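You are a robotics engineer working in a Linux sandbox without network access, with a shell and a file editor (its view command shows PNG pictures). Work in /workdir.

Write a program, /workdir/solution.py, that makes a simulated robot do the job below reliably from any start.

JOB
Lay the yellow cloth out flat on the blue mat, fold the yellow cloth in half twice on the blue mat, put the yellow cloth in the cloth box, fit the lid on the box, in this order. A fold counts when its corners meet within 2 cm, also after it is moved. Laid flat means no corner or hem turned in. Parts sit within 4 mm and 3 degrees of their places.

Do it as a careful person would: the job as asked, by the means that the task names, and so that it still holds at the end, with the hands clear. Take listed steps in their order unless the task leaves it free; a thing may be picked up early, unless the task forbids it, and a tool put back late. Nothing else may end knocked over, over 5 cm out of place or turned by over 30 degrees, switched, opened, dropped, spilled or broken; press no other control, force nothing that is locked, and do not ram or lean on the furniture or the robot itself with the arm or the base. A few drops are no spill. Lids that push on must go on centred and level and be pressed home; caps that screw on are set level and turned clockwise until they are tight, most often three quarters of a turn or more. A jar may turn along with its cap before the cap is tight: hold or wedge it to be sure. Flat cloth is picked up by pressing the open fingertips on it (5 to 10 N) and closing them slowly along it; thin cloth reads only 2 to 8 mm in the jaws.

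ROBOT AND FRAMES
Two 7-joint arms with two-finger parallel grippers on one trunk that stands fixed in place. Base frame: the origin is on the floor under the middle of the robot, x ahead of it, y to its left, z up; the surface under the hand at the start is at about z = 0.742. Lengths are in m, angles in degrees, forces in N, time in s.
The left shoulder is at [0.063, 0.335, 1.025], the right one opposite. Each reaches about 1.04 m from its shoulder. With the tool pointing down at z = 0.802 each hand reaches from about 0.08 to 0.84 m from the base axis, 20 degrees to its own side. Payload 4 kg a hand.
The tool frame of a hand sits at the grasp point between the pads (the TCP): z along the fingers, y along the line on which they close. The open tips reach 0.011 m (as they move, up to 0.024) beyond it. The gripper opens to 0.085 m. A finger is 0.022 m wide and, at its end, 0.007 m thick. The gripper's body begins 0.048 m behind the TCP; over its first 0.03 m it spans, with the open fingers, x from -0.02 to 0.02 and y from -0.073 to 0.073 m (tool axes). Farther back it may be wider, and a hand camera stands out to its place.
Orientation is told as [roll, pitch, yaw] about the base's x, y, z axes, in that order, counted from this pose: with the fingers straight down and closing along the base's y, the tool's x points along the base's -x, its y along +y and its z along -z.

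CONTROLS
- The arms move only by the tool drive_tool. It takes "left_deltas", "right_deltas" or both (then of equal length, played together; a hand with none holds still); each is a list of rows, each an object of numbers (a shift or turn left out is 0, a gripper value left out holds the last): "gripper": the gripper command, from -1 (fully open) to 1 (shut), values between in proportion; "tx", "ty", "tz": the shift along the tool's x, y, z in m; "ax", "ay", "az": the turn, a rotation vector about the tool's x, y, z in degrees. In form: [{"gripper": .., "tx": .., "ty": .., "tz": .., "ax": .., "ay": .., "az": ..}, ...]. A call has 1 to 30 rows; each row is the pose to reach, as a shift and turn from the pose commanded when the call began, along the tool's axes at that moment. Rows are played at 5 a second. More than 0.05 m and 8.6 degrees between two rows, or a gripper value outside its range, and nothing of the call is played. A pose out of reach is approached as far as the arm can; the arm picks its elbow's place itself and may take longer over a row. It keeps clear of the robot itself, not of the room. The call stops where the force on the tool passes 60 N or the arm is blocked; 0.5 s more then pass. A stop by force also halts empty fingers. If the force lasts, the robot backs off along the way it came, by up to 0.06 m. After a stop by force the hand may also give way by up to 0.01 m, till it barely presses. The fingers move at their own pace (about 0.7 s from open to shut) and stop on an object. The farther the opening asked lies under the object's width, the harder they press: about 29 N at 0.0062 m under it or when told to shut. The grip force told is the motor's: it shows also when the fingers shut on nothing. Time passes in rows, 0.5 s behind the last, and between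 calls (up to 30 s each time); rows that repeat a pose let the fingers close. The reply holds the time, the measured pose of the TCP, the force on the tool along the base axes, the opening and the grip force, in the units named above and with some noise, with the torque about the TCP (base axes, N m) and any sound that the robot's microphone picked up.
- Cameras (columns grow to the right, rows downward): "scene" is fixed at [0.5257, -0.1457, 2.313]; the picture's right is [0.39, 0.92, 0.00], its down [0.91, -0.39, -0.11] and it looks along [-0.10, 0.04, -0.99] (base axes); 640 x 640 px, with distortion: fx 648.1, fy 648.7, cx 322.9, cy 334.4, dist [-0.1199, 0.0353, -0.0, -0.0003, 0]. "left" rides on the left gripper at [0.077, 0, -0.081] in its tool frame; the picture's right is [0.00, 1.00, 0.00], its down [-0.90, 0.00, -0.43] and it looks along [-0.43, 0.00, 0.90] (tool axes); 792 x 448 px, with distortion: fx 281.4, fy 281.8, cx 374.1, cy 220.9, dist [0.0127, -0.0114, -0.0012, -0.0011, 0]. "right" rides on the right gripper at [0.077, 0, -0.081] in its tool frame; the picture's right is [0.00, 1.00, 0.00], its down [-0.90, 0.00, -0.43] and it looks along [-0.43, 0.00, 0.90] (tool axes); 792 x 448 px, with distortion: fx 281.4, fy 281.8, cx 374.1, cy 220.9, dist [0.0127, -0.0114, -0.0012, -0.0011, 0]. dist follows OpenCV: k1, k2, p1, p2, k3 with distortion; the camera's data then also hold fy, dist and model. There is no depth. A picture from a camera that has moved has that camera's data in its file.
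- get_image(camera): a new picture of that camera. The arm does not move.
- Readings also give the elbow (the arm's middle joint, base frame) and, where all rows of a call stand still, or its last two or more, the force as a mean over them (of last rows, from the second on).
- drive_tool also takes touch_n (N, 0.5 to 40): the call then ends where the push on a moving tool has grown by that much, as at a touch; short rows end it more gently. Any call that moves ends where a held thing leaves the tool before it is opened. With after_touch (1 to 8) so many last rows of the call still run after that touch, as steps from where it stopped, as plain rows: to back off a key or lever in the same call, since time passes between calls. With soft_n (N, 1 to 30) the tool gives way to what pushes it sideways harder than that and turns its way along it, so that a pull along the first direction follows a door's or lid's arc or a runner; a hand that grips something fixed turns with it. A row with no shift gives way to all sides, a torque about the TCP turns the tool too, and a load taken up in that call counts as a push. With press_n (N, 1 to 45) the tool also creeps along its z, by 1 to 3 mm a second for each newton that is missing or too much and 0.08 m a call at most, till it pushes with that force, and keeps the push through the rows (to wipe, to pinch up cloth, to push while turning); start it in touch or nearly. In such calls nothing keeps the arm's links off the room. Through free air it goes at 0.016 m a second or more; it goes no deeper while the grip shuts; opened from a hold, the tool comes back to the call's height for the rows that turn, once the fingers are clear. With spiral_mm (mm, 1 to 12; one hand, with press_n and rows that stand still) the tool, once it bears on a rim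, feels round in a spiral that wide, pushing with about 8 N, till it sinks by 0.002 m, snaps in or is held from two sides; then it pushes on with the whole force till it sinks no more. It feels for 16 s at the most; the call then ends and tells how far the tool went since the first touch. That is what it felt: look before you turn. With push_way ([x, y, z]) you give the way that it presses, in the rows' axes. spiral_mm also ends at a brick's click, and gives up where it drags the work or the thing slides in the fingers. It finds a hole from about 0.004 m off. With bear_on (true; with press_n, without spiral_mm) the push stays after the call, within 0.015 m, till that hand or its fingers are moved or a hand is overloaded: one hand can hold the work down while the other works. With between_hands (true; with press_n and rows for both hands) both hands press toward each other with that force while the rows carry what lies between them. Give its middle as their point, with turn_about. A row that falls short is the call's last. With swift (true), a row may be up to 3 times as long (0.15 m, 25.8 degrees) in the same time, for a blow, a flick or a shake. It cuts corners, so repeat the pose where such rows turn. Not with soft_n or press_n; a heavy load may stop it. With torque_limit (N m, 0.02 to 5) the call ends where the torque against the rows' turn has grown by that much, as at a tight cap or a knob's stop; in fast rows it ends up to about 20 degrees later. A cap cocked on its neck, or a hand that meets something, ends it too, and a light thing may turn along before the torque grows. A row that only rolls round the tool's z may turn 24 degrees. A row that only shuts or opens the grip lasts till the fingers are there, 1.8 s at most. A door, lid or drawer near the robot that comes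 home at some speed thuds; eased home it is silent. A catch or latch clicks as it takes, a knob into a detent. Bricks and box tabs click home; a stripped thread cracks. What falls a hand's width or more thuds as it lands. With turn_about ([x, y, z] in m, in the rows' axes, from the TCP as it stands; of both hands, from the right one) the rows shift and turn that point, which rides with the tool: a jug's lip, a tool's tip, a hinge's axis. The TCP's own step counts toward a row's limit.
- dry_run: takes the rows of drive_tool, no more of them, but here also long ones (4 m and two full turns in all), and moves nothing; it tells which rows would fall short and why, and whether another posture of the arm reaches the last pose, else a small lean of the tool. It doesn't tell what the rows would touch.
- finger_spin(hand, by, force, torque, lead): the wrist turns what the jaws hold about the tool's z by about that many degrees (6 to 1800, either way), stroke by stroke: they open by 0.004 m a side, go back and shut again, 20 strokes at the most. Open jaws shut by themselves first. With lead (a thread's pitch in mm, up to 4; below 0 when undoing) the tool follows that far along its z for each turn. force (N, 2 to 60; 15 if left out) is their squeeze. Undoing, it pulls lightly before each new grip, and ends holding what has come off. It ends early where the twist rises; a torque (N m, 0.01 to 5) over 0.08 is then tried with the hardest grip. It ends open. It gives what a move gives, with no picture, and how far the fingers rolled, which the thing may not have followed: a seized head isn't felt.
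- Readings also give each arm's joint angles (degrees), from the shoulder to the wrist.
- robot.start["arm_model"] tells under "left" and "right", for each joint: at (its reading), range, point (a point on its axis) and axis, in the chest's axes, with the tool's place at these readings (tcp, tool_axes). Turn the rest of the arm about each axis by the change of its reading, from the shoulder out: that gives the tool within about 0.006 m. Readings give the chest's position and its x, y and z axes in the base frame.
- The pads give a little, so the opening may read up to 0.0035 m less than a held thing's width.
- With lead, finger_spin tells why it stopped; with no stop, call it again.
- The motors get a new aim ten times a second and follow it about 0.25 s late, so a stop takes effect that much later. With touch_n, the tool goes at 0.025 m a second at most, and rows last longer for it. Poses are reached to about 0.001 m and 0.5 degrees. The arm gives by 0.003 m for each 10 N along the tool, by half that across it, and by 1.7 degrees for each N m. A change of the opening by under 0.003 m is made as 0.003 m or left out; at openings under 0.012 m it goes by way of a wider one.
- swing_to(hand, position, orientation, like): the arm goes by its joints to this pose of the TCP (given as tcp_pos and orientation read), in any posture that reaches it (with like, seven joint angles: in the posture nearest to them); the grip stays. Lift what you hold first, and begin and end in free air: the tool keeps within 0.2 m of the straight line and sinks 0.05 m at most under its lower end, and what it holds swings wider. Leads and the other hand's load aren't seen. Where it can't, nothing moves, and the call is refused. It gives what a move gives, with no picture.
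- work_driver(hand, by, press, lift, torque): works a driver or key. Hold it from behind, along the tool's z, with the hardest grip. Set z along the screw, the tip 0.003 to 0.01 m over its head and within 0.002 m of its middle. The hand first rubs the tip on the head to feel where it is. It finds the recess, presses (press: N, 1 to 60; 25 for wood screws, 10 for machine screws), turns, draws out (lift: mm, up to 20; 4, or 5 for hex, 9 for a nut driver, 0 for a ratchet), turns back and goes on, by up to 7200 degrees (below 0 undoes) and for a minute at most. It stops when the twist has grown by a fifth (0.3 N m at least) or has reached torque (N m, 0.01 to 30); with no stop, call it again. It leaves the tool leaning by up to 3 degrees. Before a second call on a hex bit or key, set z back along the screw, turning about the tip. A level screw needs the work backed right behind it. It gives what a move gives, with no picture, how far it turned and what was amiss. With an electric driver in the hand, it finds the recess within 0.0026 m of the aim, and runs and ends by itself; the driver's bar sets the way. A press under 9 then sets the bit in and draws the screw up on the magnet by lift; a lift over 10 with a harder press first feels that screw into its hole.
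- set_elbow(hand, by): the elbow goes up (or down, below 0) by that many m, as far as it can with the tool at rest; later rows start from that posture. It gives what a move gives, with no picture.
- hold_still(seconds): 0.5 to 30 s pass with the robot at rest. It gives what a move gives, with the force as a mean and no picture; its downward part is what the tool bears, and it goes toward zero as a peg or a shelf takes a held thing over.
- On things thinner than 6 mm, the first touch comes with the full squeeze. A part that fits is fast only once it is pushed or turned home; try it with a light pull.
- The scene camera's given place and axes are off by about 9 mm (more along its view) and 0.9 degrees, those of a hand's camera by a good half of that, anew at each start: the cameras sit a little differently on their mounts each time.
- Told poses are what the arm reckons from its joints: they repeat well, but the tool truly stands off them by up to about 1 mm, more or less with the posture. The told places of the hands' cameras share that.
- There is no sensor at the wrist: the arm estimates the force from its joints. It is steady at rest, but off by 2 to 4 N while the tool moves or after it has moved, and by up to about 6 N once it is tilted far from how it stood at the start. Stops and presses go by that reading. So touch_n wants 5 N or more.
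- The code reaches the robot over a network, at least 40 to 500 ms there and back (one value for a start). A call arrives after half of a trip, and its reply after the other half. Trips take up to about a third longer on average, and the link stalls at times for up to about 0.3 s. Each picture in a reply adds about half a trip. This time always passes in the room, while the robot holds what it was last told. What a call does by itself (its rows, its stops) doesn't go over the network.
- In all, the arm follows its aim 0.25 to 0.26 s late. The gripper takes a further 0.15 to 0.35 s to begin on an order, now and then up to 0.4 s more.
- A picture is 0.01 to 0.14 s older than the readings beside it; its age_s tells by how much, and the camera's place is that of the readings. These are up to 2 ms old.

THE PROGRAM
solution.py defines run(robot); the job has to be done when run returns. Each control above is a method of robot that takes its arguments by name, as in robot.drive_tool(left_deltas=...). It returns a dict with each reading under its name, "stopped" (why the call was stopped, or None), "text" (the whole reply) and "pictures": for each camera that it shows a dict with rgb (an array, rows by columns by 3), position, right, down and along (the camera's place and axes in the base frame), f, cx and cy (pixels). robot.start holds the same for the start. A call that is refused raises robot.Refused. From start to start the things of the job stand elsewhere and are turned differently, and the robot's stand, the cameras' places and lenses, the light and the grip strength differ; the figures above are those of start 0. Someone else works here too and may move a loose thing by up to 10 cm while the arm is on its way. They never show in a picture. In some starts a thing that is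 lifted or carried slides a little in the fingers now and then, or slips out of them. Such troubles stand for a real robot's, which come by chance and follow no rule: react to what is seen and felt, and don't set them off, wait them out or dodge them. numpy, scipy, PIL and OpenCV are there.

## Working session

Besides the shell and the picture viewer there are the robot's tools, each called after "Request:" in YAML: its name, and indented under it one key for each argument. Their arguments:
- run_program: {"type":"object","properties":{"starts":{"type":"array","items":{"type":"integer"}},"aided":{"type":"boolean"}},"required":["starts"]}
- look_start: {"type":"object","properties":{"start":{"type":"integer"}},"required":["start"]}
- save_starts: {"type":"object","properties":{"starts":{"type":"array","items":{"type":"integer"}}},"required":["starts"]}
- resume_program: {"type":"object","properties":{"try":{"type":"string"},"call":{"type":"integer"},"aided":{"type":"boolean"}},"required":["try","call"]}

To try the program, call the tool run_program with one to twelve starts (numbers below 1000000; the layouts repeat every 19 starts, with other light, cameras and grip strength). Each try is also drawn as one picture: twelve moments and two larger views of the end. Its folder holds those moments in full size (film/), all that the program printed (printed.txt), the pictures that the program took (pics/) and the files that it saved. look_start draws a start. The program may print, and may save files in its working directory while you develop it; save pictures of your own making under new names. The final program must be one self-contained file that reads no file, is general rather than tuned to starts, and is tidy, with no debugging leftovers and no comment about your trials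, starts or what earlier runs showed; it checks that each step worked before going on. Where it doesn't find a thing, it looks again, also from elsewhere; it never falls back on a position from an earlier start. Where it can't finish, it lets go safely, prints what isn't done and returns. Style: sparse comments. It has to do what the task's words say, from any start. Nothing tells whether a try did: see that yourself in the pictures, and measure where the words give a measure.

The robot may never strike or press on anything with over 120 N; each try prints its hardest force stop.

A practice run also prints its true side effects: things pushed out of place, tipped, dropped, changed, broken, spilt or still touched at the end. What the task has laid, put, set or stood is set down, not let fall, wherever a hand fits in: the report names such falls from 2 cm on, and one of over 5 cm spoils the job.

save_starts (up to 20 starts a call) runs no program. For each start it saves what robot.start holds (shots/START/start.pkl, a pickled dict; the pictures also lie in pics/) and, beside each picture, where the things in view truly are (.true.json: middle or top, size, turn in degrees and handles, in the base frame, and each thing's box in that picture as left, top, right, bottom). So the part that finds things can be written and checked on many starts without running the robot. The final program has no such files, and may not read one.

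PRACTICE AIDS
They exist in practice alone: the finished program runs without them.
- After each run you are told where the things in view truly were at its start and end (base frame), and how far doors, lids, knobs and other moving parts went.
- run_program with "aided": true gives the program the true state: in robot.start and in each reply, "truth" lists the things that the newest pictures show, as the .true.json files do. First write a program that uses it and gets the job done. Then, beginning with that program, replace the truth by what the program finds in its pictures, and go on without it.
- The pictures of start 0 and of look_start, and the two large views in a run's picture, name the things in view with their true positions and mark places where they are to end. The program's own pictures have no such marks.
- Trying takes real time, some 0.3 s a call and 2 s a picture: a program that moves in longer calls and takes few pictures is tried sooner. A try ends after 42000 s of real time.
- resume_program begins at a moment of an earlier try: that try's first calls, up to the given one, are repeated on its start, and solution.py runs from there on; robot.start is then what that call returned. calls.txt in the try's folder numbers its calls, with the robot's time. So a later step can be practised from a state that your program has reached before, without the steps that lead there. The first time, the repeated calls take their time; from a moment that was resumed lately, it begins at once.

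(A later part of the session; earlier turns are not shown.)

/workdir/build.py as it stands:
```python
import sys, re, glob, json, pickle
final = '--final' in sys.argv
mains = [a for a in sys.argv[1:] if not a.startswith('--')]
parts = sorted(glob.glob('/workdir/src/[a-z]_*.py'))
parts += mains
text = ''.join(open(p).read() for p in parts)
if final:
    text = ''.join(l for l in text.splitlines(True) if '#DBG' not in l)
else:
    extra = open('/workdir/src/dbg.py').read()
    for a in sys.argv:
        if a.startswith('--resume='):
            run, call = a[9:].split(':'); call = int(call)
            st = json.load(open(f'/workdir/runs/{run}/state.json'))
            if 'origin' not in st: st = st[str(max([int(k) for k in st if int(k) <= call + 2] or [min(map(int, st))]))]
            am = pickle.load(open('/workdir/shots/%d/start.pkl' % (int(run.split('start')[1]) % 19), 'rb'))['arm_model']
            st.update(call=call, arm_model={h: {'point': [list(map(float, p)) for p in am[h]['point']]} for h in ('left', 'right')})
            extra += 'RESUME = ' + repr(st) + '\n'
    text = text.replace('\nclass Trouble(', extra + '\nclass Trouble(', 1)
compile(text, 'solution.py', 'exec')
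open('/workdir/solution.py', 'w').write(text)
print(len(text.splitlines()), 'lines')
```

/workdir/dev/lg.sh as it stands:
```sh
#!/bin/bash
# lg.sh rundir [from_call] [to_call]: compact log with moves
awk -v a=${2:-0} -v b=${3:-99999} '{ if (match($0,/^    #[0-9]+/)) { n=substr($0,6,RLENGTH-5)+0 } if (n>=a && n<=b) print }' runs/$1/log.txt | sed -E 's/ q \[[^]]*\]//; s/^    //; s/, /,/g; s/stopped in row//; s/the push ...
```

```bash
cd /workdir; cat src/e_spread.py src/z_run.py src/dbg.py
```

```text
    # ------------------------------------------------------------ laying the cloth flat

    def trail(self, hand):
        """Hang the cloth from one hand and draw it out along the mat."""
        side = SIDE[hand]

        def at(way, z):
            return self.holding(hand, np.array([-0.04, self.middle + side * way]), z, (0, -side))

        path = ((-0.08, max(0.3, self.arms.at[hand][2])), (-0.19, 0.44), (-0.17, 0.425), (-0.1, 0.38), (0.045, 0.265),
                (0.145, 0.16), (0.2, 0.07), (0.22, 0.025), (0.22, 0.012))
        self.move(0.03, **{hand: [self.rise(hand)] + [at(*point) for point in path]})
        self.check_holds()

    def lay(self, body):
        """Lift the cloth with both hands, draw it taut and lay it down."""
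        gap = np.clip(self.gap() - 0.02, 0.2, 0.29)
        self.move_pair([{h: self.rise(h, 0.1) for h in HANDS}, self.pair(-0.05 + 0.1 * body, 0.39, gap, body)])
        self.move_pair([self.pair(-0.05 + 0.1 * body, 0.39, 0.42, body)], 0.004, touch_n=5)
        gap = self.gap() - 0.005
        dbg("gap", gap, "body", body)  #DBG
        crosswise = all(abs(hold.body(self.arms.at[h][3])[0]) > 0.7 for h, hold in self.holds.items())
        scale = 1.0 if crosswise else 1.07
        end = self.near + 0.316 if body < 0 else -0.18
        path = ((0.35, 0.36), (0.35, 0.36), (0.35, 0.33), (0.18, 0.2), (0.07, 0.08), (0.02, 0.035), (0, 0.02))
        self.move_pair([self.pair(np.clip(end + body * way * scale, self.near - 0.035, 0.16), z * scale, gap, body) for way, z in path], 0.025)

    def let_go(self):
        """Bring down whatever cloth the hands still hold, and open them."""
        arms = self.arms
        for gently in (True, True, False):
            try:
                self.holds = {h: hold for h, hold in self.holds.items() if 0.0003 < arms.width(h) < 0.02}
                for h in set(HANDS) - set(self.holds):
                    self.open_hand(h, 0.045)
                    self.move(**{h: self.rise(h, 0.07)})
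                if gently and len(self.holds) == 1 and max(arms.at[h][2] for h in self.holds) > 0.1:
                    hand, = self.holds
                    self.park(OTHER[hand])
                    self.trail(hand)
                if self.holds:
                    arms.move({h: spot(z=min(0.06, arms.at[h][2])) for h in self.holds}, 0.025)
                    arms.move({h: spot(z=min(0.012, arms.at[h][2])) for h in self.holds}, 0.005, touch_n=6)
                break
            except Trouble as trouble:
                dbg("TROUBLE in let_go", trouble)  #DBG
                continue
        self.holds = {}
        self.move(**{h: [spot(grip=max(0.045, arms.at[h][6])), self.rise(h, 0.07)] for h in HANDS})

    def open_out(self, shape):
        """Hold one corner, draw the cloth out, and drape it from that corner and from the tip that sticks out beside it."""
        options = [(c, self.plan_hold("left", c, (-135, 135, -45))) for c in shape.corners()]
        options = [option for option in options if option[1]]
        if not options:
            return self.fetch(shape)
        corner, hold = max(options, key=lambda option: option[0].score + 2 * norm(option[0].xy - shape.centre))
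        self.park("right")
        self.pinch({"left": corner}, {"left": hold})
        self.trail("left")
        shape = self.survey_with("right")
        tip = self.arms.tip("left")[:2]
        axis = unit(shape.outline[np.argmax(norm(shape.outline - tip))] - tip)
        tips = [c for c in shape.corners() if 0.15 < norm(c.xy - tip) < 0.35 and (c.xy - tip) @ axis > 0.03]
        for corner in sorted(tips, key=lambda c: -abs((c.xy - tip) @ across(axis)) - 0.15 * c.score):
            body = 1 if (corner.xy - tip) @ across(axis) < 0 else -1
            hold = self.plan_hold("right", corner, ACROSS_EDGE[body] + (-90 + 45 * body,))
            if hold:
                dbg("pick", corner.xy, corner.score, "body", body, hold.offset)  #DBG
                self.move(left=spot(tilt=(0, 25)))
                self.pinch({"right": corner}, {"right": hold})
                self.lay(body)
                break
        self.release()

    def fetch(self, shape):
        """Pinch the cloth where it is easiest to reach, also in the box, and bring it to the middle of the mat."""
        room = np.minimum(cv2.distanceTransform(shape.mask.astype(np.uint8), cv2.DIST_L2, 3) * shape.grid.cell, 0.035)
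        ease = np.minimum(room, abs(self.box.distance(shape.grid.xy)) - 0.015) - 0.02 * norm(shape.grid.xy - [-0.08, self.middle])
        xy = shape.grid.xy[np.unravel_index(np.argmax(ease), ease.shape)]
        hand = "left" if xy[1] > self.middle else "right"
        hold = Hold(self.easy_yaw(hand, xy, 60), 0, 90 * SIDE[hand], centred=True)
        self.park(OTHER[hand])
        self.travel({hand: spot(xy, 0.1, hold.yaw, 0.05, (0, 0))}, 0.1)
        self.arms.move({hand: spot(z=-0.018)}, 0.004, touch_n=6)
        self.holds[hand] = hold
        self.slide_fingers([hand], 0, 0.003)
        self.move(0.03, **{hand: spot(z=0.36)})
        self.trail(hand)
        self.release()

    def edge_to_lift(self, shape, tried):
        """The best two neighbouring corners across the robot's front, their holds, and the side on which the cloth lies."""
        corners = [c for c in shape.corners() if c.score > (0.4 if shape.cover > 0.75 else 0.68)]
        options = []
        for left, right in permutations(corners, 2):
            along = unit(left.xy - right.xy)
            body = 1 if (shape.centre - left.xy) @ across(along) < 0 else -1
            inner, pair = -body * across(along), {"left": left, "right": right}
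            if (0.27 < norm(left.xy - right.xy) < 0.365 and along[1] > 0.6 and body not in tried
                    and left.inward @ unit(inner - along) > 0.88 and right.inward @ unit(inner + along) > 0.88):
                holds = {h: self.plan_hold(h, pair[h], ACROSS_EDGE[body]) for h in HANDS}
                if all(holds.values()):
                    options.append((pair, holds, body))
        return max(options, key=lambda option: min(c.score for c in option[0].values()), default=None)

    @staticmethod
    def slack_diagonal(shape):
        """Where four square corners show, the two that lie across the shorter diagonal, by hand; else None."""
        corners = sorted([c for c in shape.corners()[:4] if c.score > 0.72], key=lambda c: bearing(c.xy - shape.centre))
        if len(corners) < 4 or shape.cover < 0.8:
            return None
        ends = min((corners[::2], corners[1::2]), key=lambda ends: norm(ends[0].xy - ends[1].xy))
        if 0.008 < CLOTH * 2 ** 0.5 - norm(ends[0].xy - ends[1].xy) < 0.09:
            return dict(zip(HANDS, sorted(ends, key=lambda c: -c.xy[1])))
        return None

    def stretch(self, corners):
        """Smooth the cloth by drawing two opposite corners apart under the fingertips."""
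        span = corners["left"].xy - corners["right"].xy
        pull = unit(span) * ((CLOTH * 2 ** 0.5 - norm(span)) / 2 + 0.003)
        places = {h: c.xy + 0.024 * c.inward for h, c in corners.items()}
        self.travel({h: spot(xy, 0.06, self.easy_yaw(h, xy, 10), 0, (0, 0)) for h, xy in places.items()})
        self.touch(HANDS)
        self.move(0.008, **{h: [spot(z=self.arms.at[h][2] - 0.0012), spot(xy + SIDE[h] * pull)] for h, xy in places.items()})
        self.move(0.02, **{h: spot(z=0.06) for h in HANDS})

    def spread(self, shape):
        """Work on the cloth till it lies flat."""
        tried, stretches, best = [], 0, 0.0
        for _ in range(14):
            best, tried = (shape.cover, []) if shape.cover > best + 0.03 else (best, tried)
            diagonal, edge = self.slack_diagonal(shape), self.edge_to_lift(shape, tried)
            try:
                if self.box.distance(shape.centre) < 0.03:
                    self.fetch(shape)
                elif diagonal and stretches < 2:
                    dbg("STEP stretch")  #DBG
                    stretches += 1
                    self.stretch(diagonal)
                elif edge:
                    dbg("STEP edge", edge[2])  #DBG
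                    stretches, tried = 0, tried + [edge[2]]
                    self.pinch(*edge[:2])
                    self.lay(edge[2])
                    self.release()
                else:
                    dbg("STEP open")  #DBG
                    tried, stretches, best = [], 0, 0.0
                    self.open_out(shape)
            except Trouble as trouble:
                dbg("TROUBLE", trouble)  #DBG
                self.let_go()
            shape = self.survey()
            if shape.folded(0):
                return shape
        raise Trouble("the cloth does not lie flat")

    # ------------------------------------------------------------ all steps in order

    def pack_cloth(self):
        """Go on from whatever state the cloth is seen in, till it lies folded in the box."""
        folds = 0
        for _ in range(16):
            shape = self.survey()
            folds = next((n for n in (folds, folds - 1) if n > 0 and shape.folded(n)), 0)
            if not shape.folded(folds):
                self.done = 0
                shape = self.spread(shape)
            self.done = folds + 1
            dbg("STEP", STEPS[self.done])  #DBG
            try:
                (self.fold_once, self.fold_again, self.stow)[folds](shape.folded(folds))
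            except Trouble as trouble:
                dbg("TROUBLE", trouble)  #DBG
                self.let_go()
            if folds == 2 and self.cloth_in_box():
                self.done = 4
                return
            folds = min(folds + 1, 2)
        raise Trouble("the cloth does not stay folded")

    def work(self):
        self.get_ready()
        self.carry_lid(LID_PARK)
        self.pack_cloth()
        self.fit_lid()
        self.done = 5

    def withdraw(self):
        for step in (self.let_go, lambda: self.park("left"), lambda: self.park("right")):
            with suppress(Trouble, self.robot.Refused):
                step()


def run(robot):
    robot = DbgRobot(robot)  #DBG
    job = Job(robot)
    try:
        job.work()
    except (Trouble, robot.Refused) as trouble:
        print(f"Not done: {', '.join(STEPS[job.done:])} ({trouble}).")
    except Exception:  #DBG
        dbg(_tb.format_exc()); print(_tb.format_exc()[-60:]); return  #DBG
    job.withdraw()
    job.look("right"); dbg("END", job.done); dbg_truth(job.frame, "box lid"); dbg_truth(job.frame, "cloth box")  #DBG

import time as _time, json as _json, traceback as _tb
_log = open("log.txt", "w")
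_T = {}
_N = [0]
_LIMIT = [420]
def dbg(*a):
    print(*[np.round(x, 4).tolist() if isinstance(x, (np.ndarray, float)) else x for x in a], file=_log, flush=True)
def dbg_note(reply):
    for t in reply.get("truth") or []:
        _T[t["name"] + (" top" if "top" in t and t["name"] != "blue mat" else "")] = t
def dbg_move(arms, track, options):
    r = arms.reply
    for h in track:
        dbg(f"    #{_N[0]} t={r['clock']:.1f} {h[0]}", arms.tip(h), "err %.4f" % norm(arms.measured(h)[0] - arms.aim[h][0]), "yaw %.0f" % arms.at[h][3],
            "F", np.round(arms.force(h), 1), "w", r[h + "_grip_width"], r[h + "_grasp_force"], "q", np.round(r[h + "_joint angles"]).astype(int).tolist(), (r["stopped"] or "")[:110])
    extra = [l for l in r["text"].split("\n") if "sound" in l or "reach" in l or "heard" in l]
    if extra: dbg("    !!", extra)
def dbg_truth(frame, what="yellow cloth"):
    t = _T.get(what)
    if t is None: return None
    if what == "yellow cloth":
        k = frame.from_base(np.array(t["own_corners"]))
        dbg("  TRUE cloth", np.round(k, 3), "open", t["lies_open"], "top %.3f" % (t["top_z"] - TABLE_Z), "gaps", [int(1000 * d) for d in sorted(norm(k[i] - k[j]) for i in range(4) for j in range(i)) if d < 0.12]); return k
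    c = frame.from_base(np.array(t.get("centre", t.get("top"))))
    dbg("  TRUE", what, c, "yaw %.1f" % wrap(t["yaw"] - bearing(frame.axes[:, 0]), 90), "tilt", t.get("tilt")); return c
class DbgRobot:
    def __init__(self, robot):
        self._r, self.start, self.Refused = robot, robot.start, robot.Refused
        dbg_note(robot.start)
    def __getattr__(self, name):
        def call(**kw):
            _N[0] += 1
            if _N[0] > _LIMIT[0]: raise RuntimeError("call limit")
            rep = getattr(self._r, name)(**kw); dbg_note(rep); return rep
        return call
def dbg_map(name, job, views, marks=(), lines=(), low=(-0.3, -0.3), high=(0.26, 0.36)):
    if name == "boxed": low, high = (-0.3, -0.68), (0.26, -0.02)
    g = Grid(low, high, 0.001); ims = []
    for v in views:
        rgb, clear = v.sample(at_height(g.xy, 0)); im = np.ascontiguousarray((rgb * np.where(clear, 1, 0.5)[..., None])[..., ::-1].astype(np.uint8))
        px = lambda p: tuple(int(round(x)) for x in ((np.asarray(p)[:2] - g.low) / g.cell)[::-1])
        for l in lines: cv2.polylines(im, [np.array([px(p) for p in l])], True, (0, 0, 255), 1)
        for i, m in enumerate(marks): cv2.circle(im, px(m), 5, (0, 0, 255) if i == 0 else (255, 0, 255), 1)
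        ims.append(im)
    cv2.imwrite(f"m{_N[0]:03d}_{name}.jpg", np.hstack(ims), [1, 92])
_S = {}
def dbg_state(job):
    sl = lambda x: [x.centre.tolist(), x.yaw]
    _S[_N[0]] = dict(origin=job.frame.origin.tolist(), axes=job.frame.axes.tolist(), mounts={k: v.tolist() for k, v in job.mounts.items()},
                     lid=sl(job.lid), box=sl(job.box), holds={h: {k: float(v) for k, v in vars(x).items()} for h, x in job.holds.items()})
    _json.dump(_S, open("state.json", "w"))
def dbg_resume(robot):
    """A job as it stood in an earlier try (RESUME is put in by build.py)."""
    robot = DbgRobot(robot); _N[0] = RESUME["call"]
    start = dict(robot.start)
    if "left_tcp_pos" not in start: start = dict(robot._r.hold_still(seconds=0.5)); _N[0] += 1
    start["arm_model"] = RESUME["arm_model"]; robot.start = start
    job = Job(robot)
    job.frame.origin, job.frame.axes = np.array(RESUME["origin"]), np.array(RESUME["axes"])
    for k, v in RESUME["mounts"].items(): job.mounts[k][:] = v
    job.lid = Slab(*RESUME.get("lid", [LID_PARK, 0]), LID, LID_HEIGHT, LID_HEIGHT)
    job.box = Slab(*RESUME.get("box", [[-0.046, -0.344], 0]), BOX, 0.002, BOX_HEIGHT)
    for h, v in RESUME.get("holds", {}).items():
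        job.holds[h] = Hold(0, 0, 0); vars(job.holds[h]).update(v)
    for h in HANDS:
        job.arms.at[h][3] = 130 * SIDE[h]
        if job.arms.width(h) < 0.01: job.arms.at[h][6] = 0
    job.arms.adopt()
    return job
def dbg_shape(job, shape, name, marks=None):
    cs = shape.corners(); dbg_state(job)
    r = shape.rectangle()
    dbg(f"[{_N[0]}]", name, "cover %.3f" % shape.cover, "rect %.3fx%.3f yaw %.0f misfit %.3f" % (*r.size, r.yaw, shape.misfit(r)), "corners", [(np.round(c.xy, 3).tolist(), round(bearing(c.inward)), round(c.score, 2)) for c in cs])
    dbg_truth(job.frame)
    dbg_map(name, job, shape.views, marks if marks is not None else [c.xy for c in cs], [shape.outline])
def snap(job, name, hands=("right",)):
    for h in hands:
        v = job.look(h); cv2.imwrite(f"r{_N[0]:03d}_{name}_{h[0]}.jpg", v.rgb[..., ::-1].astype(np.uint8), [1, 92])
    dbg_state(job); t = _T.get("yellow cloth")
    if t is None: return
    k = job.frame.from_base(np.array(t["own_corners"])) @ turn_z(_A[0])
    dbg("--", _N[0], name, " ".join("(%d %d %d)" % tuple(np.round(p * 1000)) for p in k), "top %d" % (1000 * (t["top_z"] - TABLE_Z)), "gaps", [int(1000 * d) for d in sorted(norm(k[i] - k[j]) for i in range(4) for j in range(i)) if d < 0.12])
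_A = [23]
```

```bash
cd /workdir; cat src/a_base.py
```

```text
"""Lay the cloth flat, fold it twice, put it in its box and fit the lid.

Places are in the mat's frame: origin at its middle, x away from the robot, y to the left,
z the height over the mat. A hand's place is that of its closed fingertips.
"""
import re
from contextlib import suppress
from itertools import permutations

import cv2
import numpy as np
from scipy.optimize import least_squares
from scipy.spatial.transform import Rotation

HANDS = ("left", "right")
SIDE = {"left": 1, "right": -1}
OTHER = {"left": "right", "right": "left"}

TABLE_Z = 0.742
MAT = (0.487, 1.02)
CLOTH = 0.35
BOX, BOX_HEIGHT = 0.25, 0.045
LID, LID_HEIGHT, LID_PLUG = 0.254, 0.010, 0.006
SIGN_X, SIGN_TOP = 0.195, 0.38

TIP = 0.025
WRIST = 0.335
UPPER_ARM, FOREARM = 0.421, 0.314
OPEN = 0.085
DOWN = np.diag([-1.0, 1.0, -1.0])


class Trouble(Exception):
    """A step did not work; it may be tried again."""


class Slipped(Trouble):
    """Something has left the fingers."""


def heading(degrees):
    return np.array([np.cos(np.radians(degrees)), np.sin(np.radians(degrees))])


def bearing(v):
    return np.degrees(np.arctan2(v[1], v[0]))


def norm(v):
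    return np.linalg.norm(v, axis=-1)


def unit(v):
    return v / np.maximum(norm(v), 1e-9)[..., None]


def across(v):
    return np.stack([-v[..., 1], v[..., 0]], -1)


def wrap(angle, period):
    return (angle + period / 2) % period - period / 2


def turn_z(degrees):
    return Rotation.from_euler("z", degrees, degrees=True).as_matrix()


def at_height(xy, z):
    xy = np.asarray(xy, float)
    return np.concatenate([xy, np.broadcast_to(np.asarray(z, float)[..., None], xy.shape[:-1] + (1,))], -1)


class Frame:
    """The mat's frame within the base frame."""

    def __init__(self):
        self.origin, self.axes = np.array([0.0, 0.0, TABLE_Z]), np.eye(3)

    def shift(self, centre, yaw):
        self.origin, self.axes = self.to_base(at_height(centre, 0)), self.axes @ turn_z(yaw)

    def to_base(self, points):
        return self.origin + np.asarray(points) @ self.axes.T

    def from_base(self, points):
        return (np.asarray(points) - self.origin) @ self.axes


# ---------------------------------------------------------------- moving

def spot(xy=None, z=None, yaw=None, grip=None, tilt=None):
    """A waypoint; what is left out stays. tilt: degrees that the wrist leans toward x and y."""
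    nan = np.nan
    return np.array([*((nan, nan) if xy is None else xy[:2]), nan if z is None else z, nan if yaw is None else yaw,
                     *((nan, nan) if tilt is None else tilt), nan if grip is None else grip], float)


def finger_shortfall(width):
    """How much less far the tips reach at this opening than when shut."""
    return np.interp(width, [0, 0.02, 0.03, 0.04, 0.06, OPEN], [0, 0.0002, 0.0007, 0.0016, 0.005, 0.013])


class Arms:
    def __init__(self, robot, frame):
        self.robot, self.frame, self.reply = robot, frame, robot.start
        chest = np.array(robot.start["chest position"])
        self.shoulder = {h: chest + robot.start["arm_model"][h]["point"][1] for h in HANDS}
        self.aim, self.at = {}, {}
        self.adopt()

    def measured(self, hand):
        turn = Rotation.from_euler("xyz", self.reply[hand + "_orientation"], degrees=True).as_matrix()
        return np.array(self.reply[hand + "_tcp_pos"], float), turn @ DOWN

    def tip(self, hand):
        position, axes = self.measured(hand)
        return self.frame.from_base(position + TIP * axes[:, 2])

    def width(self, hand):
        return self.reply[hand + "_grip_width"]

    def force(self, hand):
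        return np.array(self.reply[hand + "_force"]) @ self.frame.axes

    def adopt(self, hands=HANDS):
        """Take the measured poses as the commanded ones."""
        for h in hands:
            self.aim[h] = self.measured(h)
            turn = self.frame.axes.T @ self.aim[h][1] @ DOWN
            lean = np.degrees(np.arccos(np.clip(turn[2, 2], -1, 1))) * unit(turn[:2, 2])
            yaw = bearing((self.leaning(lean).T @ turn)[:, 0])
            near, grip = (self.at[h][3], self.at[h][6]) if h in self.at else (0.0, self.width(h))
            self.at[h] = spot(self.tip(h), self.tip(h)[2], near + wrap(yaw - near, 360), grip, lean)

    @staticmethod
    def leaning(tilt):
        return Rotation.from_rotvec([-tilt[1], tilt[0], 0], degrees=True).as_matrix()

    def reaches(self, hand, tip, axes):
        """Whether the arm takes this pose, clear of the sign behind the mat."""
        foot, up = self.frame.from_base(tip), -axes[:, 2] @ self.frame.axes
        if foot[2] < SIGN_TOP and foot[0] + up[0] * max(0.08, 0.3 - foot[2]) > SIGN_X - 0.063:
            return False
        arm = tip - WRIST * axes[:, 2] - self.shoulder[hand]
        length = norm(arm)
        if length > 0.72:
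            return False
        at_wrist = np.arccos(np.clip((length ** 2 + FOREARM ** 2 - UPPER_ARM ** 2) / (2 * length * FOREARM), -1, 1))
        return np.degrees(np.arccos(arm @ axes[:, 2] / length) - at_wrist) < 102

    def solve(self, hand, s):
        """The TCP's pose for a waypoint, leaning toward the shoulder as far as the reach needs."""
        tip = self.frame.to_base(s[:3])
        home = unit(self.frame.from_base(self.shoulder[hand])[:2] - s[:2])

        def axes(lean):
            return self.frame.axes @ self.leaning(s[4:6] + lean * home) @ turn_z(s[3]) @ DOWN

        low, high = 0.0, 0.0 if self.reaches(hand, tip, axes(0)) else 70.0
        while high - low > 0.1:
            middle = (low + high) / 2
            low, high = (low, middle) if self.reaches(hand, tip, axes(middle)) else (middle, high)
        return tip - TIP * axes(high)[:, 2], axes(high)

    def level_tilt(self, hand, xy, yaw):
        """The least lean that reaches xy and keeps both fingertips on the mat, or None."""
        tip = self.frame.to_base(at_height(xy, 0))
        for lean in sorted(range(-16, 17, 2), key=abs):
            tilt = lean * heading(yaw)
            if self.reaches(hand, tip, self.frame.axes @ self.leaning(tilt * 0.9) @ turn_z(yaw) @ DOWN):
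                return tilt
        return None

    def clearance(self, spots):
        """Roughly, the room left between the two hands and forearms."""
        hands, wrists, forearms = [], [], []
        for h in HANDS:
            position, axes = self.solve(h, spots[h])
            hands.append(position + np.linspace([-0.02, 0, -0.08], [0.06, 0, -0.08], 4) @ axes.T)
            wrists.append(position[None] - (WRIST - TIP) * axes[:, 2])
            forearms.append(np.linspace(wrists[-1][0], self.shoulder[h], 30)[:18])
        return min(norm(a[:, None, :2] - b[:, :2]).min() for a, b in (hands, (wrists[0], forearms[1]), (wrists[1], forearms[0]))) - 0.095

    def move(self, paths, step=0.045, **options):
        """Lead hands through their waypoints together. Returns whether a touch ended the move."""
        paths = {h: [p] if isinstance(p, np.ndarray) else list(p) for h, p in paths.items()}
        track = {h: [self.at[h]] for h in paths}
        for k in range(max(len(p) for p in paths.values())):
            ends = {h: p[min(k, len(p) - 1)] for h, p in paths.items()}
            ends = {h: np.where(np.isnan(e), track[h][-1], e) for h, e in ends.items()}
            count = max(self.row_count(h, track[h][-1], ends[h], step) for h in paths)
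            for h in paths:
                track[h] += list(np.linspace(track[h][-1], ends[h], count + 1)[1:])
        total = len(next(iter(track.values())))
        for first in range(1, total, 30):
            stopped = self.play({h: t[first:first + 30] for h, t in track.items()}, options)
            if stopped and "touch_n" in options and "as was asked" in stopped:
                return True
            if stopped and "left the tool" in stopped and any(h + " hand" in stopped and self.at[h][6] > 0.04 for h in paths):
                return self.move({h: t[first + int(re.search(r"row (\d+)", stopped)[1]) - 1:] for h, t in track.items()}, step, **options)
            if stopped:
                raise (Slipped if "left the tool" in stopped else Trouble)(stopped)
        return False

    def row_count(self, hand, a, b, step):
        count = max(1, int(np.ceil(max(norm(b[:3] - a[:3]) / step, norm(b[3:6] - a[3:6]) / 7.5) - 1e-6)))
        while count < 200:
            poses = [self.solve(hand, s) for s in np.linspace(a, b, count + 1)]
            if all(norm(q[0] - p[0]) < 0.047 and np.trace(p[1].T @ q[1]) > 1 + 2 * np.cos(np.radians(7.8))
                   for p, q in zip(poses, poses[1:])):
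                break
            count += 1 + count // 8
        return count

    def play(self, track, options):
        """Drive the rows of one call. Returns why it stopped, or None."""
        rows, ends = {}, {}
        for h, spots in track.items():
            position, axes = self.aim[h]
            rows[h + "_deltas"] = []
            for s in spots:
                ends[h] = self.solve(h, s)
                delta = [*(axes.T @ (ends[h][0] - position)),
                         *Rotation.from_matrix(axes.T @ ends[h][1]).as_rotvec(degrees=True),
                         np.clip(1 - 2 * s[6] / OPEN, -1, 1)]
                rows[h + "_deltas"].append(dict(zip(("tx", "ty", "tz", "ax", "ay", "az", "gripper"), map(float, delta))))
        self.reply = self.robot.drive_tool(**rows, **options)
        stopped = self.reply["stopped"]
        for h, spots in track.items():
            self.aim[h], self.at[h] = ends[h], spots[-1].copy()
        dbg_move(self, track, options)  #DBG
        short = [h for h in track if norm(self.measured(h)[0] - ends[h][0]) > 0.015]
        if stopped or short:
            self.adopt(track)
            return stopped or f"the {short[0]} hand fell short"
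        for h in track:
            if self.at[h][2] > 0.04 and norm(self.force(h)) < 5 and norm(self.measured(h)[0] - ends[h][0]) > 0.0015:
                self.aim[h] = (self.measured(h)[0], ends[h][1])
        return None

    def wait(self, seconds):
        self.reply = self.robot.hold_still(seconds=seconds)

    def feel_round(self, hand):
        """Press lightly and feel in a spiral for the place where the held thing sinks in."""
        self.reply = self.robot.drive_tool(**{hand + "_deltas": [{"tz": 0.0}] * 3}, press_n=9, spiral_mm=5)
        self.adopt([hand])
        dbg("spiral", self.reply["text"][:300])  #DBG

    def swing_home(self, hand):
        """Bring the arm into a posture with its elbow out and room to turn the wrist."""
        side = SIDE[hand]
        position = self.shoulder[hand] + [0.32, -0.02 * side, 0.04]
        self.reply = self.robot.swing_to(hand=hand, position=[float(v) for v in position],
                                         orientation=[0, 0, 30 * side], like=[-38, 14, -50, 98, 11, 73, 130])
        self.at[hand][3] = 30 * side
        self.adopt([hand])


# ---------------------------------------------------------------- seeing

def yellowness(rgb):
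    return (np.minimum(rgb[..., 0], rgb[..., 1]) - rgb[..., 2]) / (rgb.sum(-1) + 45)


def blueness(rgb):
    return np.minimum(rgb[..., 2] - rgb[..., 0], 2.5 * (rgb[..., 2] - rgb[..., 1])) / (rgb.sum(-1) + 45)


def greenness(rgb):
    return (rgb[..., 1] - np.maximum(rgb[..., 0], rgb[..., 2])) / (rgb.sum(-1) + 45)


def paleness(rgb):
    return rgb.min(-1) / (rgb.max(-1) + 40)


class View:
    """A picture with its camera. mount: the camera's error (shift, turn), in its own axes."""

    def __init__(self, picture, frame, mount, hand=None):
        self.rgb = np.asarray(picture["rgb"], np.float32)
        self.frame, self.mount, self.hand = frame, mount, hand
        self.told = np.array(picture["position"]), np.array([picture[k] for k in ("right", "down", "along")])
        self.focal = np.array([picture["f"], picture.get("fy", picture["f"])])
        self.centre = np.array([picture["cx"], picture["cy"]])
        self.dist = np.array(picture.get("dist", np.zeros(5)), float)
        self.clear = np.ones(self.rgb.shape[:2], np.float32)
        if hand:
            self.mask_fingers()

    def mask_fingers(self):
        rgb = cv2.blur(self.rgb, (3, 3))
        dark = (rgb.max(-1) < 125) & (blueness(rgb) < 0.1) & (yellowness(rgb) < 0.12) & (greenness(rgb) < 0.1)
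        dark[:int(self.centre[1] + 0.1 * self.focal[1])] = False
        self.clear[cv2.dilate(cv2.morphologyEx(dark.astype(np.uint8), cv2.MORPH_OPEN, np.ones((7, 7))), np.ones((7, 7))) > 0] = 0

    def pose(self):
        position, axes = self.told
        return (self.frame.from_base(position + self.mount[:3] @ axes),
                Rotation.from_rotvec(self.mount[3:]).as_matrix() @ axes @ self.frame.axes)

    def project(self, points):
        position, axes = self.pose()
        c = (np.asarray(points) - position) @ axes.T
        depth = np.maximum(c[..., 2], 1e-3)
        x, y = c[..., 0] / depth, c[..., 1] / depth
        k1, k2, p1, p2, k3 = self.dist
        r2 = x * x + y * y
        gain = 1 + r2 * (k1 + r2 * (k2 + r2 * k3))
        pixels = np.stack([x * gain + 2 * p1 * x * y + p2 * (r2 + 2 * x * x),
                           y * gain + p1 * (r2 + 2 * y * y) + 2 * p2 * x * y], -1) * self.focal + self.centre
        return np.where((r2 < 2.8)[..., None], pixels, -99.0)

    def sample(self, points):
        """Colours at a 2D array of places, and whether each is in plain sight."""
        pixels = self.project(points).astype(np.float32)
        return (cv2.remap(self.rgb, pixels, None, cv2.INTER_LINEAR, borderMode=cv2.BORDER_REPLICATE),
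                cv2.remap(self.clear, pixels, None, cv2.INTER_LINEAR) > 0.99)

    def sight(self, points):
        """Lines of sight to places, in the camera's axes."""
        position, axes = self.pose()
        return (points - position) @ axes.T

    def land(self, sights, z):
        position, axes = self.pose()
        rays = sights @ axes
        return position[:2] + rays[..., :2] * ((z - position[2]) / rays[..., 2])[..., None]


class Grid:
    """Square cells on a level plane; rows run along x, columns along y."""

    def __init__(self, low, high, cell):
        self.low, self.cell = np.array(low, float), cell
        self.xy = np.stack(np.meshgrid(*[np.arange(a, b, cell) for a, b in zip(low, high)], indexing="ij"), -1)

    def place(self, row_column):
        return self.low + np.asarray(row_column) * self.cell

    def share(self, views, test, z=0.0):
        """For each cell, the share of the views that see it in which it passes the test; NaN if unseen."""
        hits, seen = 0.0, 0.0
        for view in views:
            rgb, clear = view.sample(at_height(self.xy, z))
            hits, seen = hits + (test(rgb) & clear), seen + clear
        return np.where(seen > 0, hits / np.maximum(seen, 1), np.nan)


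class Slab:
    """A level rectangle with upright sides from foot to top."""

    def __init__(self, centre, yaw, size, foot, top):
        self.centre, self.yaw, self.size = np.array(centre, float), float(yaw), np.ones(2) * size
        self.foot, self.top = foot, top

    def sides(self):
        for k in range(4):
            yield heading(self.yaw + 90 * k), self.size[k % 2] / 2, self.size[1 - k % 2] / 2

    def corners(self):
        return np.array([self.centre + out * reach + across(out) * half for out, reach, half in self.sides()])

    def distance(self, xy):
        """How far places lie outside the rim; below zero inside."""
        return np.max([(xy - self.centre) @ out - reach for out, reach, _ in self.sides()], 0)


def best_rectangle(grid, share, size, yaws, allowed=True):
    """Centre, yaw and score of the rectangle that best covers the share and ends where it ends."""
    signed = np.nan_to_num(2 * share - 1).astype(np.float32)
    radius = int((np.hypot(*size) / 2 + 0.04) / grid.cell)
    offsets = np.stack(np.mgrid[-radius:radius + 1, -radius:radius + 1], -1) * grid.cell
    best = (None, 0.0, -1.0)
    for yaw in yaws:
        beyond = np.maximum(abs(offsets @ heading(yaw)) - size[0] / 2, abs(offsets @ heading(yaw + 90)) - size[1] / 2)
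        inside, ring = (beyond < 0) & (beyond > -0.03), (beyond > 0) & (beyond < 0.03)
        kernel = (inside / inside.sum() - ring / ring.sum()) / 4 + (beyond < 0) / (beyond < 0).sum() / 2
        score = np.where(allowed, cv2.filter2D(signed, -1, kernel.astype(np.float32), borderType=cv2.BORDER_CONSTANT), -1)
        peak = np.unravel_index(np.argmax(score), score.shape)
        if score[peak] > best[2]:
            best = (grid.place(peak), yaw, float(score[peak]))
    return best


def outline_marks(views, slab, tone, step, span):
    """Where each view shows the slab's outline: (view, side, height, lines of sight)."""
    marks = []
    offsets = np.linspace(-span - 0.004, span + 0.004, int((span + 0.004) / 0.00025) + 1)
    for view in views:
        eye = view.pose()[0]
        for k, (out, reach, half) in enumerate(slab.sides()):
            z = slab.foot if (eye[:2] - slab.centre) @ out > reach else slab.top
            line = slab.centre + out * reach + np.linspace(0.02 - half, half - 0.02, 24)[:, None] * across(out)
            rgb, clear = view.sample(at_height(line[:, None] + offsets[:, None] * out, z))
            level = tone(rgb)
            drop = level[:, :-16] - level[:, 16:]
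            found = []
            for i, j in enumerate(drop.argmax(1)):
                if drop[i, j] > step and clear[i, j:j + 17].all():
                    slope = np.maximum(-np.diff(level[i, j:j + 17]), 0) ** 2
                    found.append(line[i] + out * (slope @ (offsets[j:j + 16] + 0.00025) / slope.sum()))
            if len(found) >= 4:
                marks.append((view, k, z, view.sight(at_height(found, z))))
    return marks


def outline_gaps(marks, slab):
    sides = list(slab.sides())
    return np.concatenate([(view.land(sights, z) - slab.centre) @ sides[k][0] - sides[k][1] for view, k, z, sights in marks])


def fit_slabs(jobs, mounts=()):
    """Fit slabs to their outlines, and with them the given camera mounts.

    jobs: (slab, views, tone, step). Returns for each the share of its marks that lie on the outline."""
    slabs = [job[0] for job in jobs]
    sizes = [s.size.copy() for s in slabs]
    quality = [0.0] * len(jobs)
    for span in (0.02, 0.008, 0.004):
        marks = [outline_marks(views, slab, tone, step, span) for slab, views, tone, step in jobs]
        if any(len({m[1] for m in found}) < 3 for found in marks):
            return [0.0] * len(jobs)

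        def residuals(v):
            priors = []
            for i, slab in enumerate(slabs):
                slab.centre, slab.yaw, slab.size = v[4 * i:4 * i + 2] / 1000, v[4 * i + 2], sizes[i] + v[4 * i + 3] / 1000
                priors.append(v[4 * i + 3])
            for i, mount in enumerate(mounts):
                mount[:] = v[4 * len(slabs) + 6 * i:][:6] / 1000
                priors += list(mount / ([0.005] * 3 + [0.01] * 3))
            return np.concatenate([outline_gaps(m, s) / 0.001 for m, s in zip(marks, slabs)] + [priors])

        start = np.concatenate([[*s.centre * 1000, s.yaw, 0] for s in slabs] + [m * 1000 for m in mounts])
        residuals(least_squares(residuals, start, loss="soft_l1" if span > 0.01 else "cauchy", max_nfev=40).x)
        quality = [float(np.mean(abs(outline_gaps(m, s)) < 0.002)) * min(1.0, sum(len(x[3]) for x in m) / 50)
                   for m, s in zip(marks, slabs)]
    return quality


def whiteness(rgb):
    return rgb.min(-1) / 255


def is_pale(rgb):
    return paleness(rgb) > 0.55


def is_green(rgb):
    return greenness(rgb) > 0.1


def disc(radius, hole=0):
    """A kernel that averages over a disc or a ring; its radii are in cells."""
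    distance = norm(np.stack(np.mgrid[-radius:radius + 1, -radius:radius + 1], -1))
    kernel = np.float32((distance < radius) & (distance >= hole))
    return kernel / kernel.sum()


def locate_mat(views):
    grid = Grid((0.0, -0.9), (1.15, 0.9), 0.008)
    centre, yaw, score = best_rectangle(grid, grid.share(views, lambda c: blueness(c) > 0.1), MAT, range(-20, 21))
    return Slab(centre, yaw, MAT, 0, 0) if score > 0.1 else None


def locate_lid(views):
    grid = Grid((-0.36, -0.66), (0.36, 0.7), 0.005)
    green = np.nan_to_num(grid.share(views, is_green, 0.025)) > 0.45
    centre, yaw, score = best_rectangle(grid, grid.share(views, is_pale, LID_HEIGHT), (LID, LID), range(-45, 45, 3),
                                        cv2.dilate(green.astype(np.uint8), np.ones((7, 7))) > 0)
    return Slab(centre, yaw, LID, LID_HEIGHT, LID_HEIGHT) if score > 0.5 else None


def locate_knob(view):
    grid = Grid((-0.3, -0.6), (0.3, 0.66), 0.003)
    green, pale = (np.nan_to_num(grid.share([view], test, 0.03)).astype(np.float32) for test in (is_green, is_pale))
    score = cv2.filter2D(green, -1, disc(8)) * cv2.filter2D(pale, -1, disc(25, 16))
    return grid.place(np.unravel_index(np.argmax(score), score.shape)) if score.max() > 0.25 else None


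def locate_box(views, lid):
    grid = Grid((-0.36, -0.66), (0.36, 0.66), 0.005)
    allowed = (abs(grid.xy[..., 0]) < 0.2) & (abs(grid.xy[..., 1]) < 0.5) & (norm(grid.xy - lid.centre) > 0.18)
    share = grid.share(views, lambda c: is_pale(c) | (yellowness(c) > 0.12), BOX_HEIGHT * 0.7)
    pale = np.nan_to_num(grid.share(views, is_pale, BOX_HEIGHT * 0.7))
    allowed &= cv2.blur(pale, (48, 48)) > 0.3
    centre, yaw, score = best_rectangle(grid, share, (BOX, BOX), range(-45, 45, 3), allowed)
    return Slab(centre, yaw, BOX, 0.002, BOX_HEIGHT) if score > 0.45 else None
```

```bash
cd /workdir; cat src/b_shape.py src/g_lid.py; cat dev/x12.py; cat dev/ev.sh dev/l2.sh
```

```text
def is_yellow(rgb):
    return yellowness(rgb) > 0.08


class Corner:
    """A tip of the outline: its place, the way into the cloth, and how square it is."""

    def __init__(self, xy, inward, score):
        self.xy, self.inward, self.score = xy, inward, score


class Shape:
    """The cloth's outline on the mat."""

    def __init__(self, views, z=0.002):
        self.views = views
        self.grid = Grid((-MAT[0] / 2 - 0.004, -0.56), (0.28, 0.52), 0.002)
        share = self.grid.share(views, is_yellow, z)
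        mask = cv2.morphologyEx((np.nan_to_num(share) > 0.99).astype(np.uint8), cv2.MORPH_CLOSE, np.ones((3, 3)))
        contours = cv2.findContours(mask, cv2.RETR_EXTERNAL, cv2.CHAIN_APPROX_NONE)[0]
        contour = max(contours, key=cv2.contourArea, default=None)
        if contour is None or cv2.contourArea(contour) * self.grid.cell ** 2 < 0.002:
            raise Trouble("the cloth is not in sight")
        self.mask = cv2.drawContours(np.zeros_like(mask), [contour], 0, 1, -1).astype(np.float32)
        self.outline = self.grid.place(contour[:, 0, ::-1])
        self.cover = self.mask.sum() * self.grid.cell ** 2 / CLOTH ** 2
        self.centre = self.grid.xy[self.mask > 0].mean(0)
        self.loose = np.maximum(self.mask, np.nan_to_num(share, nan=1) > 0).astype(np.float32)

    def sample(self, layer, points):
        cells = ((points - self.grid.low) / self.grid.cell)[..., ::-1].astype(np.float32)
        return cv2.remap(layer, cells.reshape(len(cells), -1, 2), None, cv2.INTER_LINEAR).reshape(cells.shape[:-1])

    def corners(self, radius=0.06):
        """The tips of the outline, the squarest first."""
        angles = np.arange(0, 360, 4)
        fan = heading(angles).T[:, None] * np.linspace(0.012, radius, 8)[:, None]
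        cover, loose = (self.sample(m, self.outline[:, None, None] + fan).mean(-1) for m in (self.mask, self.loose))
        off = abs(wrap(angles[:, None] - angles, 360))
        wedge, flanks = off < 45, (off > 45) & (off < 90)
        score = cover @ (wedge / wedge.sum(0)) - loose @ ((off > 45) / flanks.sum(0))
        best = score.max(1)
        found = []
        for i in np.argsort(-best):
            if best[i] > 0.2 and all(norm(self.outline[i] - c.xy) > 0.05 for c in found):
                found.append(Corner(self.outline[i], unit(cover[i] @ heading(angles).T), float(best[i])))
        return found

    def hem_near(self, xy):
        """The point of the outline nearest to xy."""
        point = self.outline[np.argmin(norm(self.outline - xy))]
        around = heading(np.arange(0, 360, 10)).T
        return Corner(point, unit(self.sample(self.mask, point + 0.02 * around[None])[0] @ around), 0.0)

    def square_corner(self, corner):
        """Where the two hems beside a square corner meet; None if they are not about there."""
        hems = np.array([heading(bearing(corner.inward) + turn) for turn in (-45, 45)])
        xy = corner.xy
        for span in (0.035, 0.012):
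            local = (self.outline - xy) @ hems.T
            beside = [local[(abs(local[:, k]) < span) & (abs(local[:, 1 - k] - span - 0.02) < 0.02), k] for k in (0, 1)]
            if min(map(len, beside)) < 8:
                return None
            xy = xy + np.array([np.median(b) - self.grid.cell / 2 for b in beside]) @ hems
        return Corner(xy, corner.inward, corner.score)

    def rectangle(self):
        """The rectangle that the outline follows best, its yaw within 45 degrees of zero."""
        yaw = wrap(cv2.minAreaRect(np.float32(self.outline * 1000))[2], 90)
        axes = np.array([heading(yaw), heading(yaw + 90)])
        low, high = np.percentile(self.outline @ axes.T, [6, 94], axis=0)
        return Slab((low + high) / 2 @ axes, yaw, high - low + self.grid.cell, 0, 0)

    def misfit(self, slab):
        """How far the outline and the rim of the slab are apart at worst."""
        corners = slab.corners()
        gaps = norm(np.linspace(corners, np.roll(corners, 1, 0), 100).reshape(-1, 1, 2) - self.outline)
        return max(gaps.min(0).max(), gaps.min(1).max())

    def folded(self, times):
        """The rectangle, if the outline is that of the cloth lying flat and folded so many times; else None."""
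        slab = self.rectangle()
        off = slab.size - CLOTH / np.array([(1, 1), (2, 1), (2, 2)][times])
        neat = off.min() > -0.01 and off.max() < 0.016 and self.misfit(slab) < 0.014
        return slab if neat and self.cover * 2 ** times > 0.975 else None

    # ------------------------------------------------------------ box and lid

    def look_down(self, hand, xy):
        self.travel({hand: self.viewpoint(hand, xy, 0.27)}, 0.11)
        return self.look(hand)

    def measure_box(self):
        for aside in ((0, 0), (0.05, 0.05), (-0.03, -0.06)):
            view = self.look_down("right", self.box.centre + aside)
            box = locate_box([view], self.lid)
            if box and fit_slabs([(box, [view], whiteness, 0.15)])[0] > 0.6:
                self.box = box
                dbg("measure box", box.centre, box.yaw, box.size); dbg_truth(self.frame, "cloth box")  #DBG
                return
        raise Trouble("the box is not in sight")

    def find_knob(self, hand):
        """Look for the lid's knob from above; it may be on the mat or on the box."""
        for xy in (self.lid.centre, np.array([-0.05, 0.3 * SIDE[hand]]), np.array([-0.05, self.middle])):
            knob = locate_knob(self.look_down(hand, xy))
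            if knob is not None:
                self.lid.centre = knob
                dbg("find knob", knob); dbg_truth(self.frame, "box lid"); dbg_state(self)  #DBG
                return
        raise Trouble("the lid is not in sight")

    def knob_under(self, hand, top):
        """Where the knob is, seen from just above it."""
        grid = Grid(self.lid.centre - 0.07, self.lid.centre + 0.07, 0.001)
        view = self.look(hand)
        green = np.nan_to_num(grid.share([view], is_green, top)).astype(np.float32)
        fits = cv2.filter2D(green, -1, disc(16), borderType=cv2.BORDER_CONSTANT)
        if fits.max() < 0.8:
            raise Trouble("the lid is no longer where it was seen")
        places = grid.xy[fits > fits.max() - 0.03]
        return places[np.argmax(norm(places - view.pose()[0][:2]))]

    def take_lid(self, hand):
        """Grip the knob and lift the lid a little."""
        arms, xy = self.arms, self.lid.centre
        toward = self.bearing_from_shoulder(hand, xy)
        yaws = [toward + SIDE[hand] * turn for turn in (75, 180)]
        stances = [(yaw, tilt) for yaw, tilt in ((yaw, arms.level_tilt(hand, xy, yaw)) for yaw in yaws) if tilt is not None]
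        if not stances:
            raise Trouble("the lid is out of reach")
        yaw, tilt = min(stances, key=lambda stance: round(norm(stance[1]) / 8))
        top = KNOB_HEIGHT
        if self.box.distance(xy) < 0.7 * LID:
            self.travel({hand: spot(xy, 0.1, yaw, 0, tilt)}, 0.11)
            arms.move({hand: spot(z=top - 0.005)}, 0.005, touch_n=5)
            top = max(top, arms.tip(hand)[2])
        self.travel({hand: spot(xy, top + 0.05, yaw, OPEN, tilt)}, 0.11)
        for height in (0.02, 0.005):
            self.move(**{hand: spot(xy, top + height)})
            before, xy = xy, self.knob_under(hand, top)
            dbg("knob", xy, top)  #DBG
        if norm(xy - before) > 0.006:
            raise Trouble("the lid is no longer where it was seen")
        if arms.move({hand: [spot(xy), spot(z=top - KNOB_HEIGHT + KNOB_GRIP)]}, 0.005, touch_n=8):
            raise Trouble("the fingers met the knob")
        self.move(**{hand: spot(grip=0)})
        self.move(0.01, **{hand: spot(z=arms.at[hand][2] + 0.012)})
        self.check_knob(hand)

    def check_knob(self, hand):
        self.lid.centre = self.arms.at[hand][:2].copy()
        if not 0.027 < self.arms.width(hand) < 0.036:
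            raise Trouble("the knob is not in the fingers")

    def lid_waypoint(self, hand, xy, yaw):
        """Where the hand has to go so that the lid, as it now sits in the fingers, has this place and yaw."""
        view, at = self.look(hand), self.arms.at[hand]
        z = at[2] - KNOB_GRIP + LID_HEIGHT
        grid = Grid(at[:2] - 0.25, at[:2] + 0.25, 0.004)
        lid = Slab(*best_rectangle(grid, grid.share([view], is_pale, z), (LID, LID), range(-45, 45, 2), norm(grid.xy - at[:2]) < 0.005)[:2], LID, z, z)
        quality = fit_slabs([(lid, [view], whiteness, 0.15)])[0]
        dbg("held", lid.centre, lid.yaw, lid.size[0], quality); dbg_truth(self.frame, "box lid")  #DBG
        turn = wrap(yaw - lid.yaw, 90)
        return spot(xy, yaw=at[3] + turn, tilt=turn_z(turn)[:2, :2] @ at[4:6])

    def open_hand(self, hand, width=OPEN):
        """Open the hand; if it holds the lid, lower that first till it rests."""
        arms = self.arms
        if arms.at[hand][6] == 0 and arms.width(hand) > 0.02:
            arms.move({hand: spot(z=KNOB_GRIP - 0.004)}, 0.004, touch_n=6)
        self.move(**{hand: spot(grip=max(width, arms.at[hand][6]))})

    def carry_lid(self, xy):
        """Bring the lid to xy on the mat, square to the box."""
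        for _ in range(5):
            hand = "left" if max(xy[1], self.lid.centre[1]) > self.middle + 0.1 else "right"
            try:
                self.park(OTHER[hand])
                self.take_lid(hand)
                self.move(0.025, **{hand: self.lid_waypoint(hand, xy, self.box.yaw)})
                self.check_knob(hand)
            except Trouble as trouble:
                dbg("TROUBLE", trouble)  #DBG
                pass
            self.open_hand(hand)
            self.find_knob(hand)
            if norm(self.lid.centre - xy) < 0.025:
                return
        raise Trouble("the lid could not be moved")

    def seat_lid(self):
        """Set the held lid into the box's mouth and press it home."""
        arms, box = self.arms, self.box
        home = KNOB_GRIP + BOX_HEIGHT - LID_PLUG
        self.move(0.02, right=self.lid_waypoint("right", box.centre + unit(self.lid.centre - box.centre) * 0.33, box.yaw))
        self.move(0.02, right=[spot(z=home + 0.02), spot(box.centre)])
        for twist in (0, 0, 1, -1):
            self.check_knob("right")
            self.move(0.005, right=self.lid_waypoint("right", box.centre, box.yaw + twist))
            arms.move({"right": spot(z=home - 0.008)}, 0.003, touch_n=6)
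            if arms.tip("right")[2] > home + 0.0028:
                arms.feel_round("right")
            dbg("seat", arms.tip("right"), home)  #DBG
            if arms.tip("right")[2] < home + 0.0028:
                arms.move({"right": spot(z=home - 0.012)}, 0.002, touch_n=15)
                return
            self.move(0.005, right=spot(z=home + 0.018))
        self.move(0.005, right=self.lid_waypoint("right", box.centre, box.yaw))

    def lid_sits(self):
        """Press on two opposite corners of the lid and feel whether both are down on the rim."""
        heights = []
        for corner in self.box.corners()[::2]:
            xy = self.box.centre + 0.75 * (corner - self.box.centre)
            self.travel({"right": spot(xy, 0.1, self.easy_yaw("right", xy), 0, (0, 0))}, 0.1)
            self.move(right=spot(z=0.068))
            self.arms.move({"right": spot(z=0.035)}, 0.002, touch_n=6)
            heights.append(self.arms.tip("right")[2] - (BOX_HEIGHT + LID_HEIGHT - LID_PLUG))
        dbg("heights", np.array(heights))  #DBG
        return max(map(abs, heights)) < 0.003

    def fit_lid(self):
        for _ in range(3):
            self.carry_lid(np.array([-0.07, self.middle]))
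            try:
                self.park("left")
                self.measure_box()
                self.take_lid("right")
                self.seat_lid()
            except Trouble as trouble:
                dbg("TROUBLE", trouble)  #DBG
                pass
            self.open_hand("right")
            self.find_knob("right")
            if norm(self.lid.centre - self.box.centre) < 0.025 and self.lid_sits():
                return
        raise Trouble("the lid does not sit on the box")

def run(robot):
    job = dbg_resume(robot); arms = job.arms; _LIMIT[0] = _N[0] + 150
    try:
        job.fold_once(job.survey().rectangle())
        job.fold_again(job.survey().rectangle())
        job.stow(job.survey().rectangle())
        dbg(job.cloth_in_box())
        job.fit_lid()
        job.withdraw()
    except Exception:
        dbg(_tb.format_exc()); print(_tb.format_exc()[-60:])
#!/bin/bash
# ev.sh RUN...: events only
for r in "$@"; do echo "== $r"; grep -v "^    #\|^mat\|^calib\|^close\|^ *File\|^ *[~^]\|^    self\|^    job\|^Traceback\|^    raise\|^  TRUE cloth \[" runs/$r/log.txt | grep -v "${X:-^$}" | sed -E 's/ corners .*//; s/, /,/g' | cut -c1-${W:-130}; done
#!/bin/bash
# l2.sh RUN [from] [to]: short log without plain free moves
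W=${W:-170} dev/lg.sh $1 $2 $3 | sed -E 's/ err [0-9.]+//; s/ t=[0-9.]+//; s/  [0-9]+ \(.* hand\): the force.*/ TOUCH/; s/ corners .*//' | grep -v "w 0.0853\|^  File\|^ *[~^]\|^self\.\|^job\.\|^raise\|^Traceback" | grep -v ",0.0[1-9][0-9]*\] yaw.*w 0.0 \|,0.0[1-9][0-9]*\] yaw.*w 0.0[3-9]"
```

```bash
cd /workdir; ls runs | tail -8; ls runs/031*/ | head -50; dev/l2.sh 031 170 210 | cut -c1-220
```

```text
024_start1
025_start1
026_start1
027_start1
028_start1
029_start1
030_start1
031_start1
calls.txt
film
film.png
log.txt
m160_survey.jpg
m162_edge.jpg
m163_edge.jpg
m177_survey.jpg
m180_edge.jpg
m181_edge.jpg
m187_edge.jpg
m193_edge.jpg
m208_survey.jpg
m230_boxed.jpg
pics
printed.txt
r170_pinch_r.jpg
r172_hang_r.jpg
r195_bare_r.jpg
r201_pinch_r.jpg
r203_hang_r.jpg
r219_gather_r.jpg
r231_boxed_r.jpg
solution.py
state.jsonawk: fatal: cannot open file `runs/031/log.txt' for reading: No such file or directory
```

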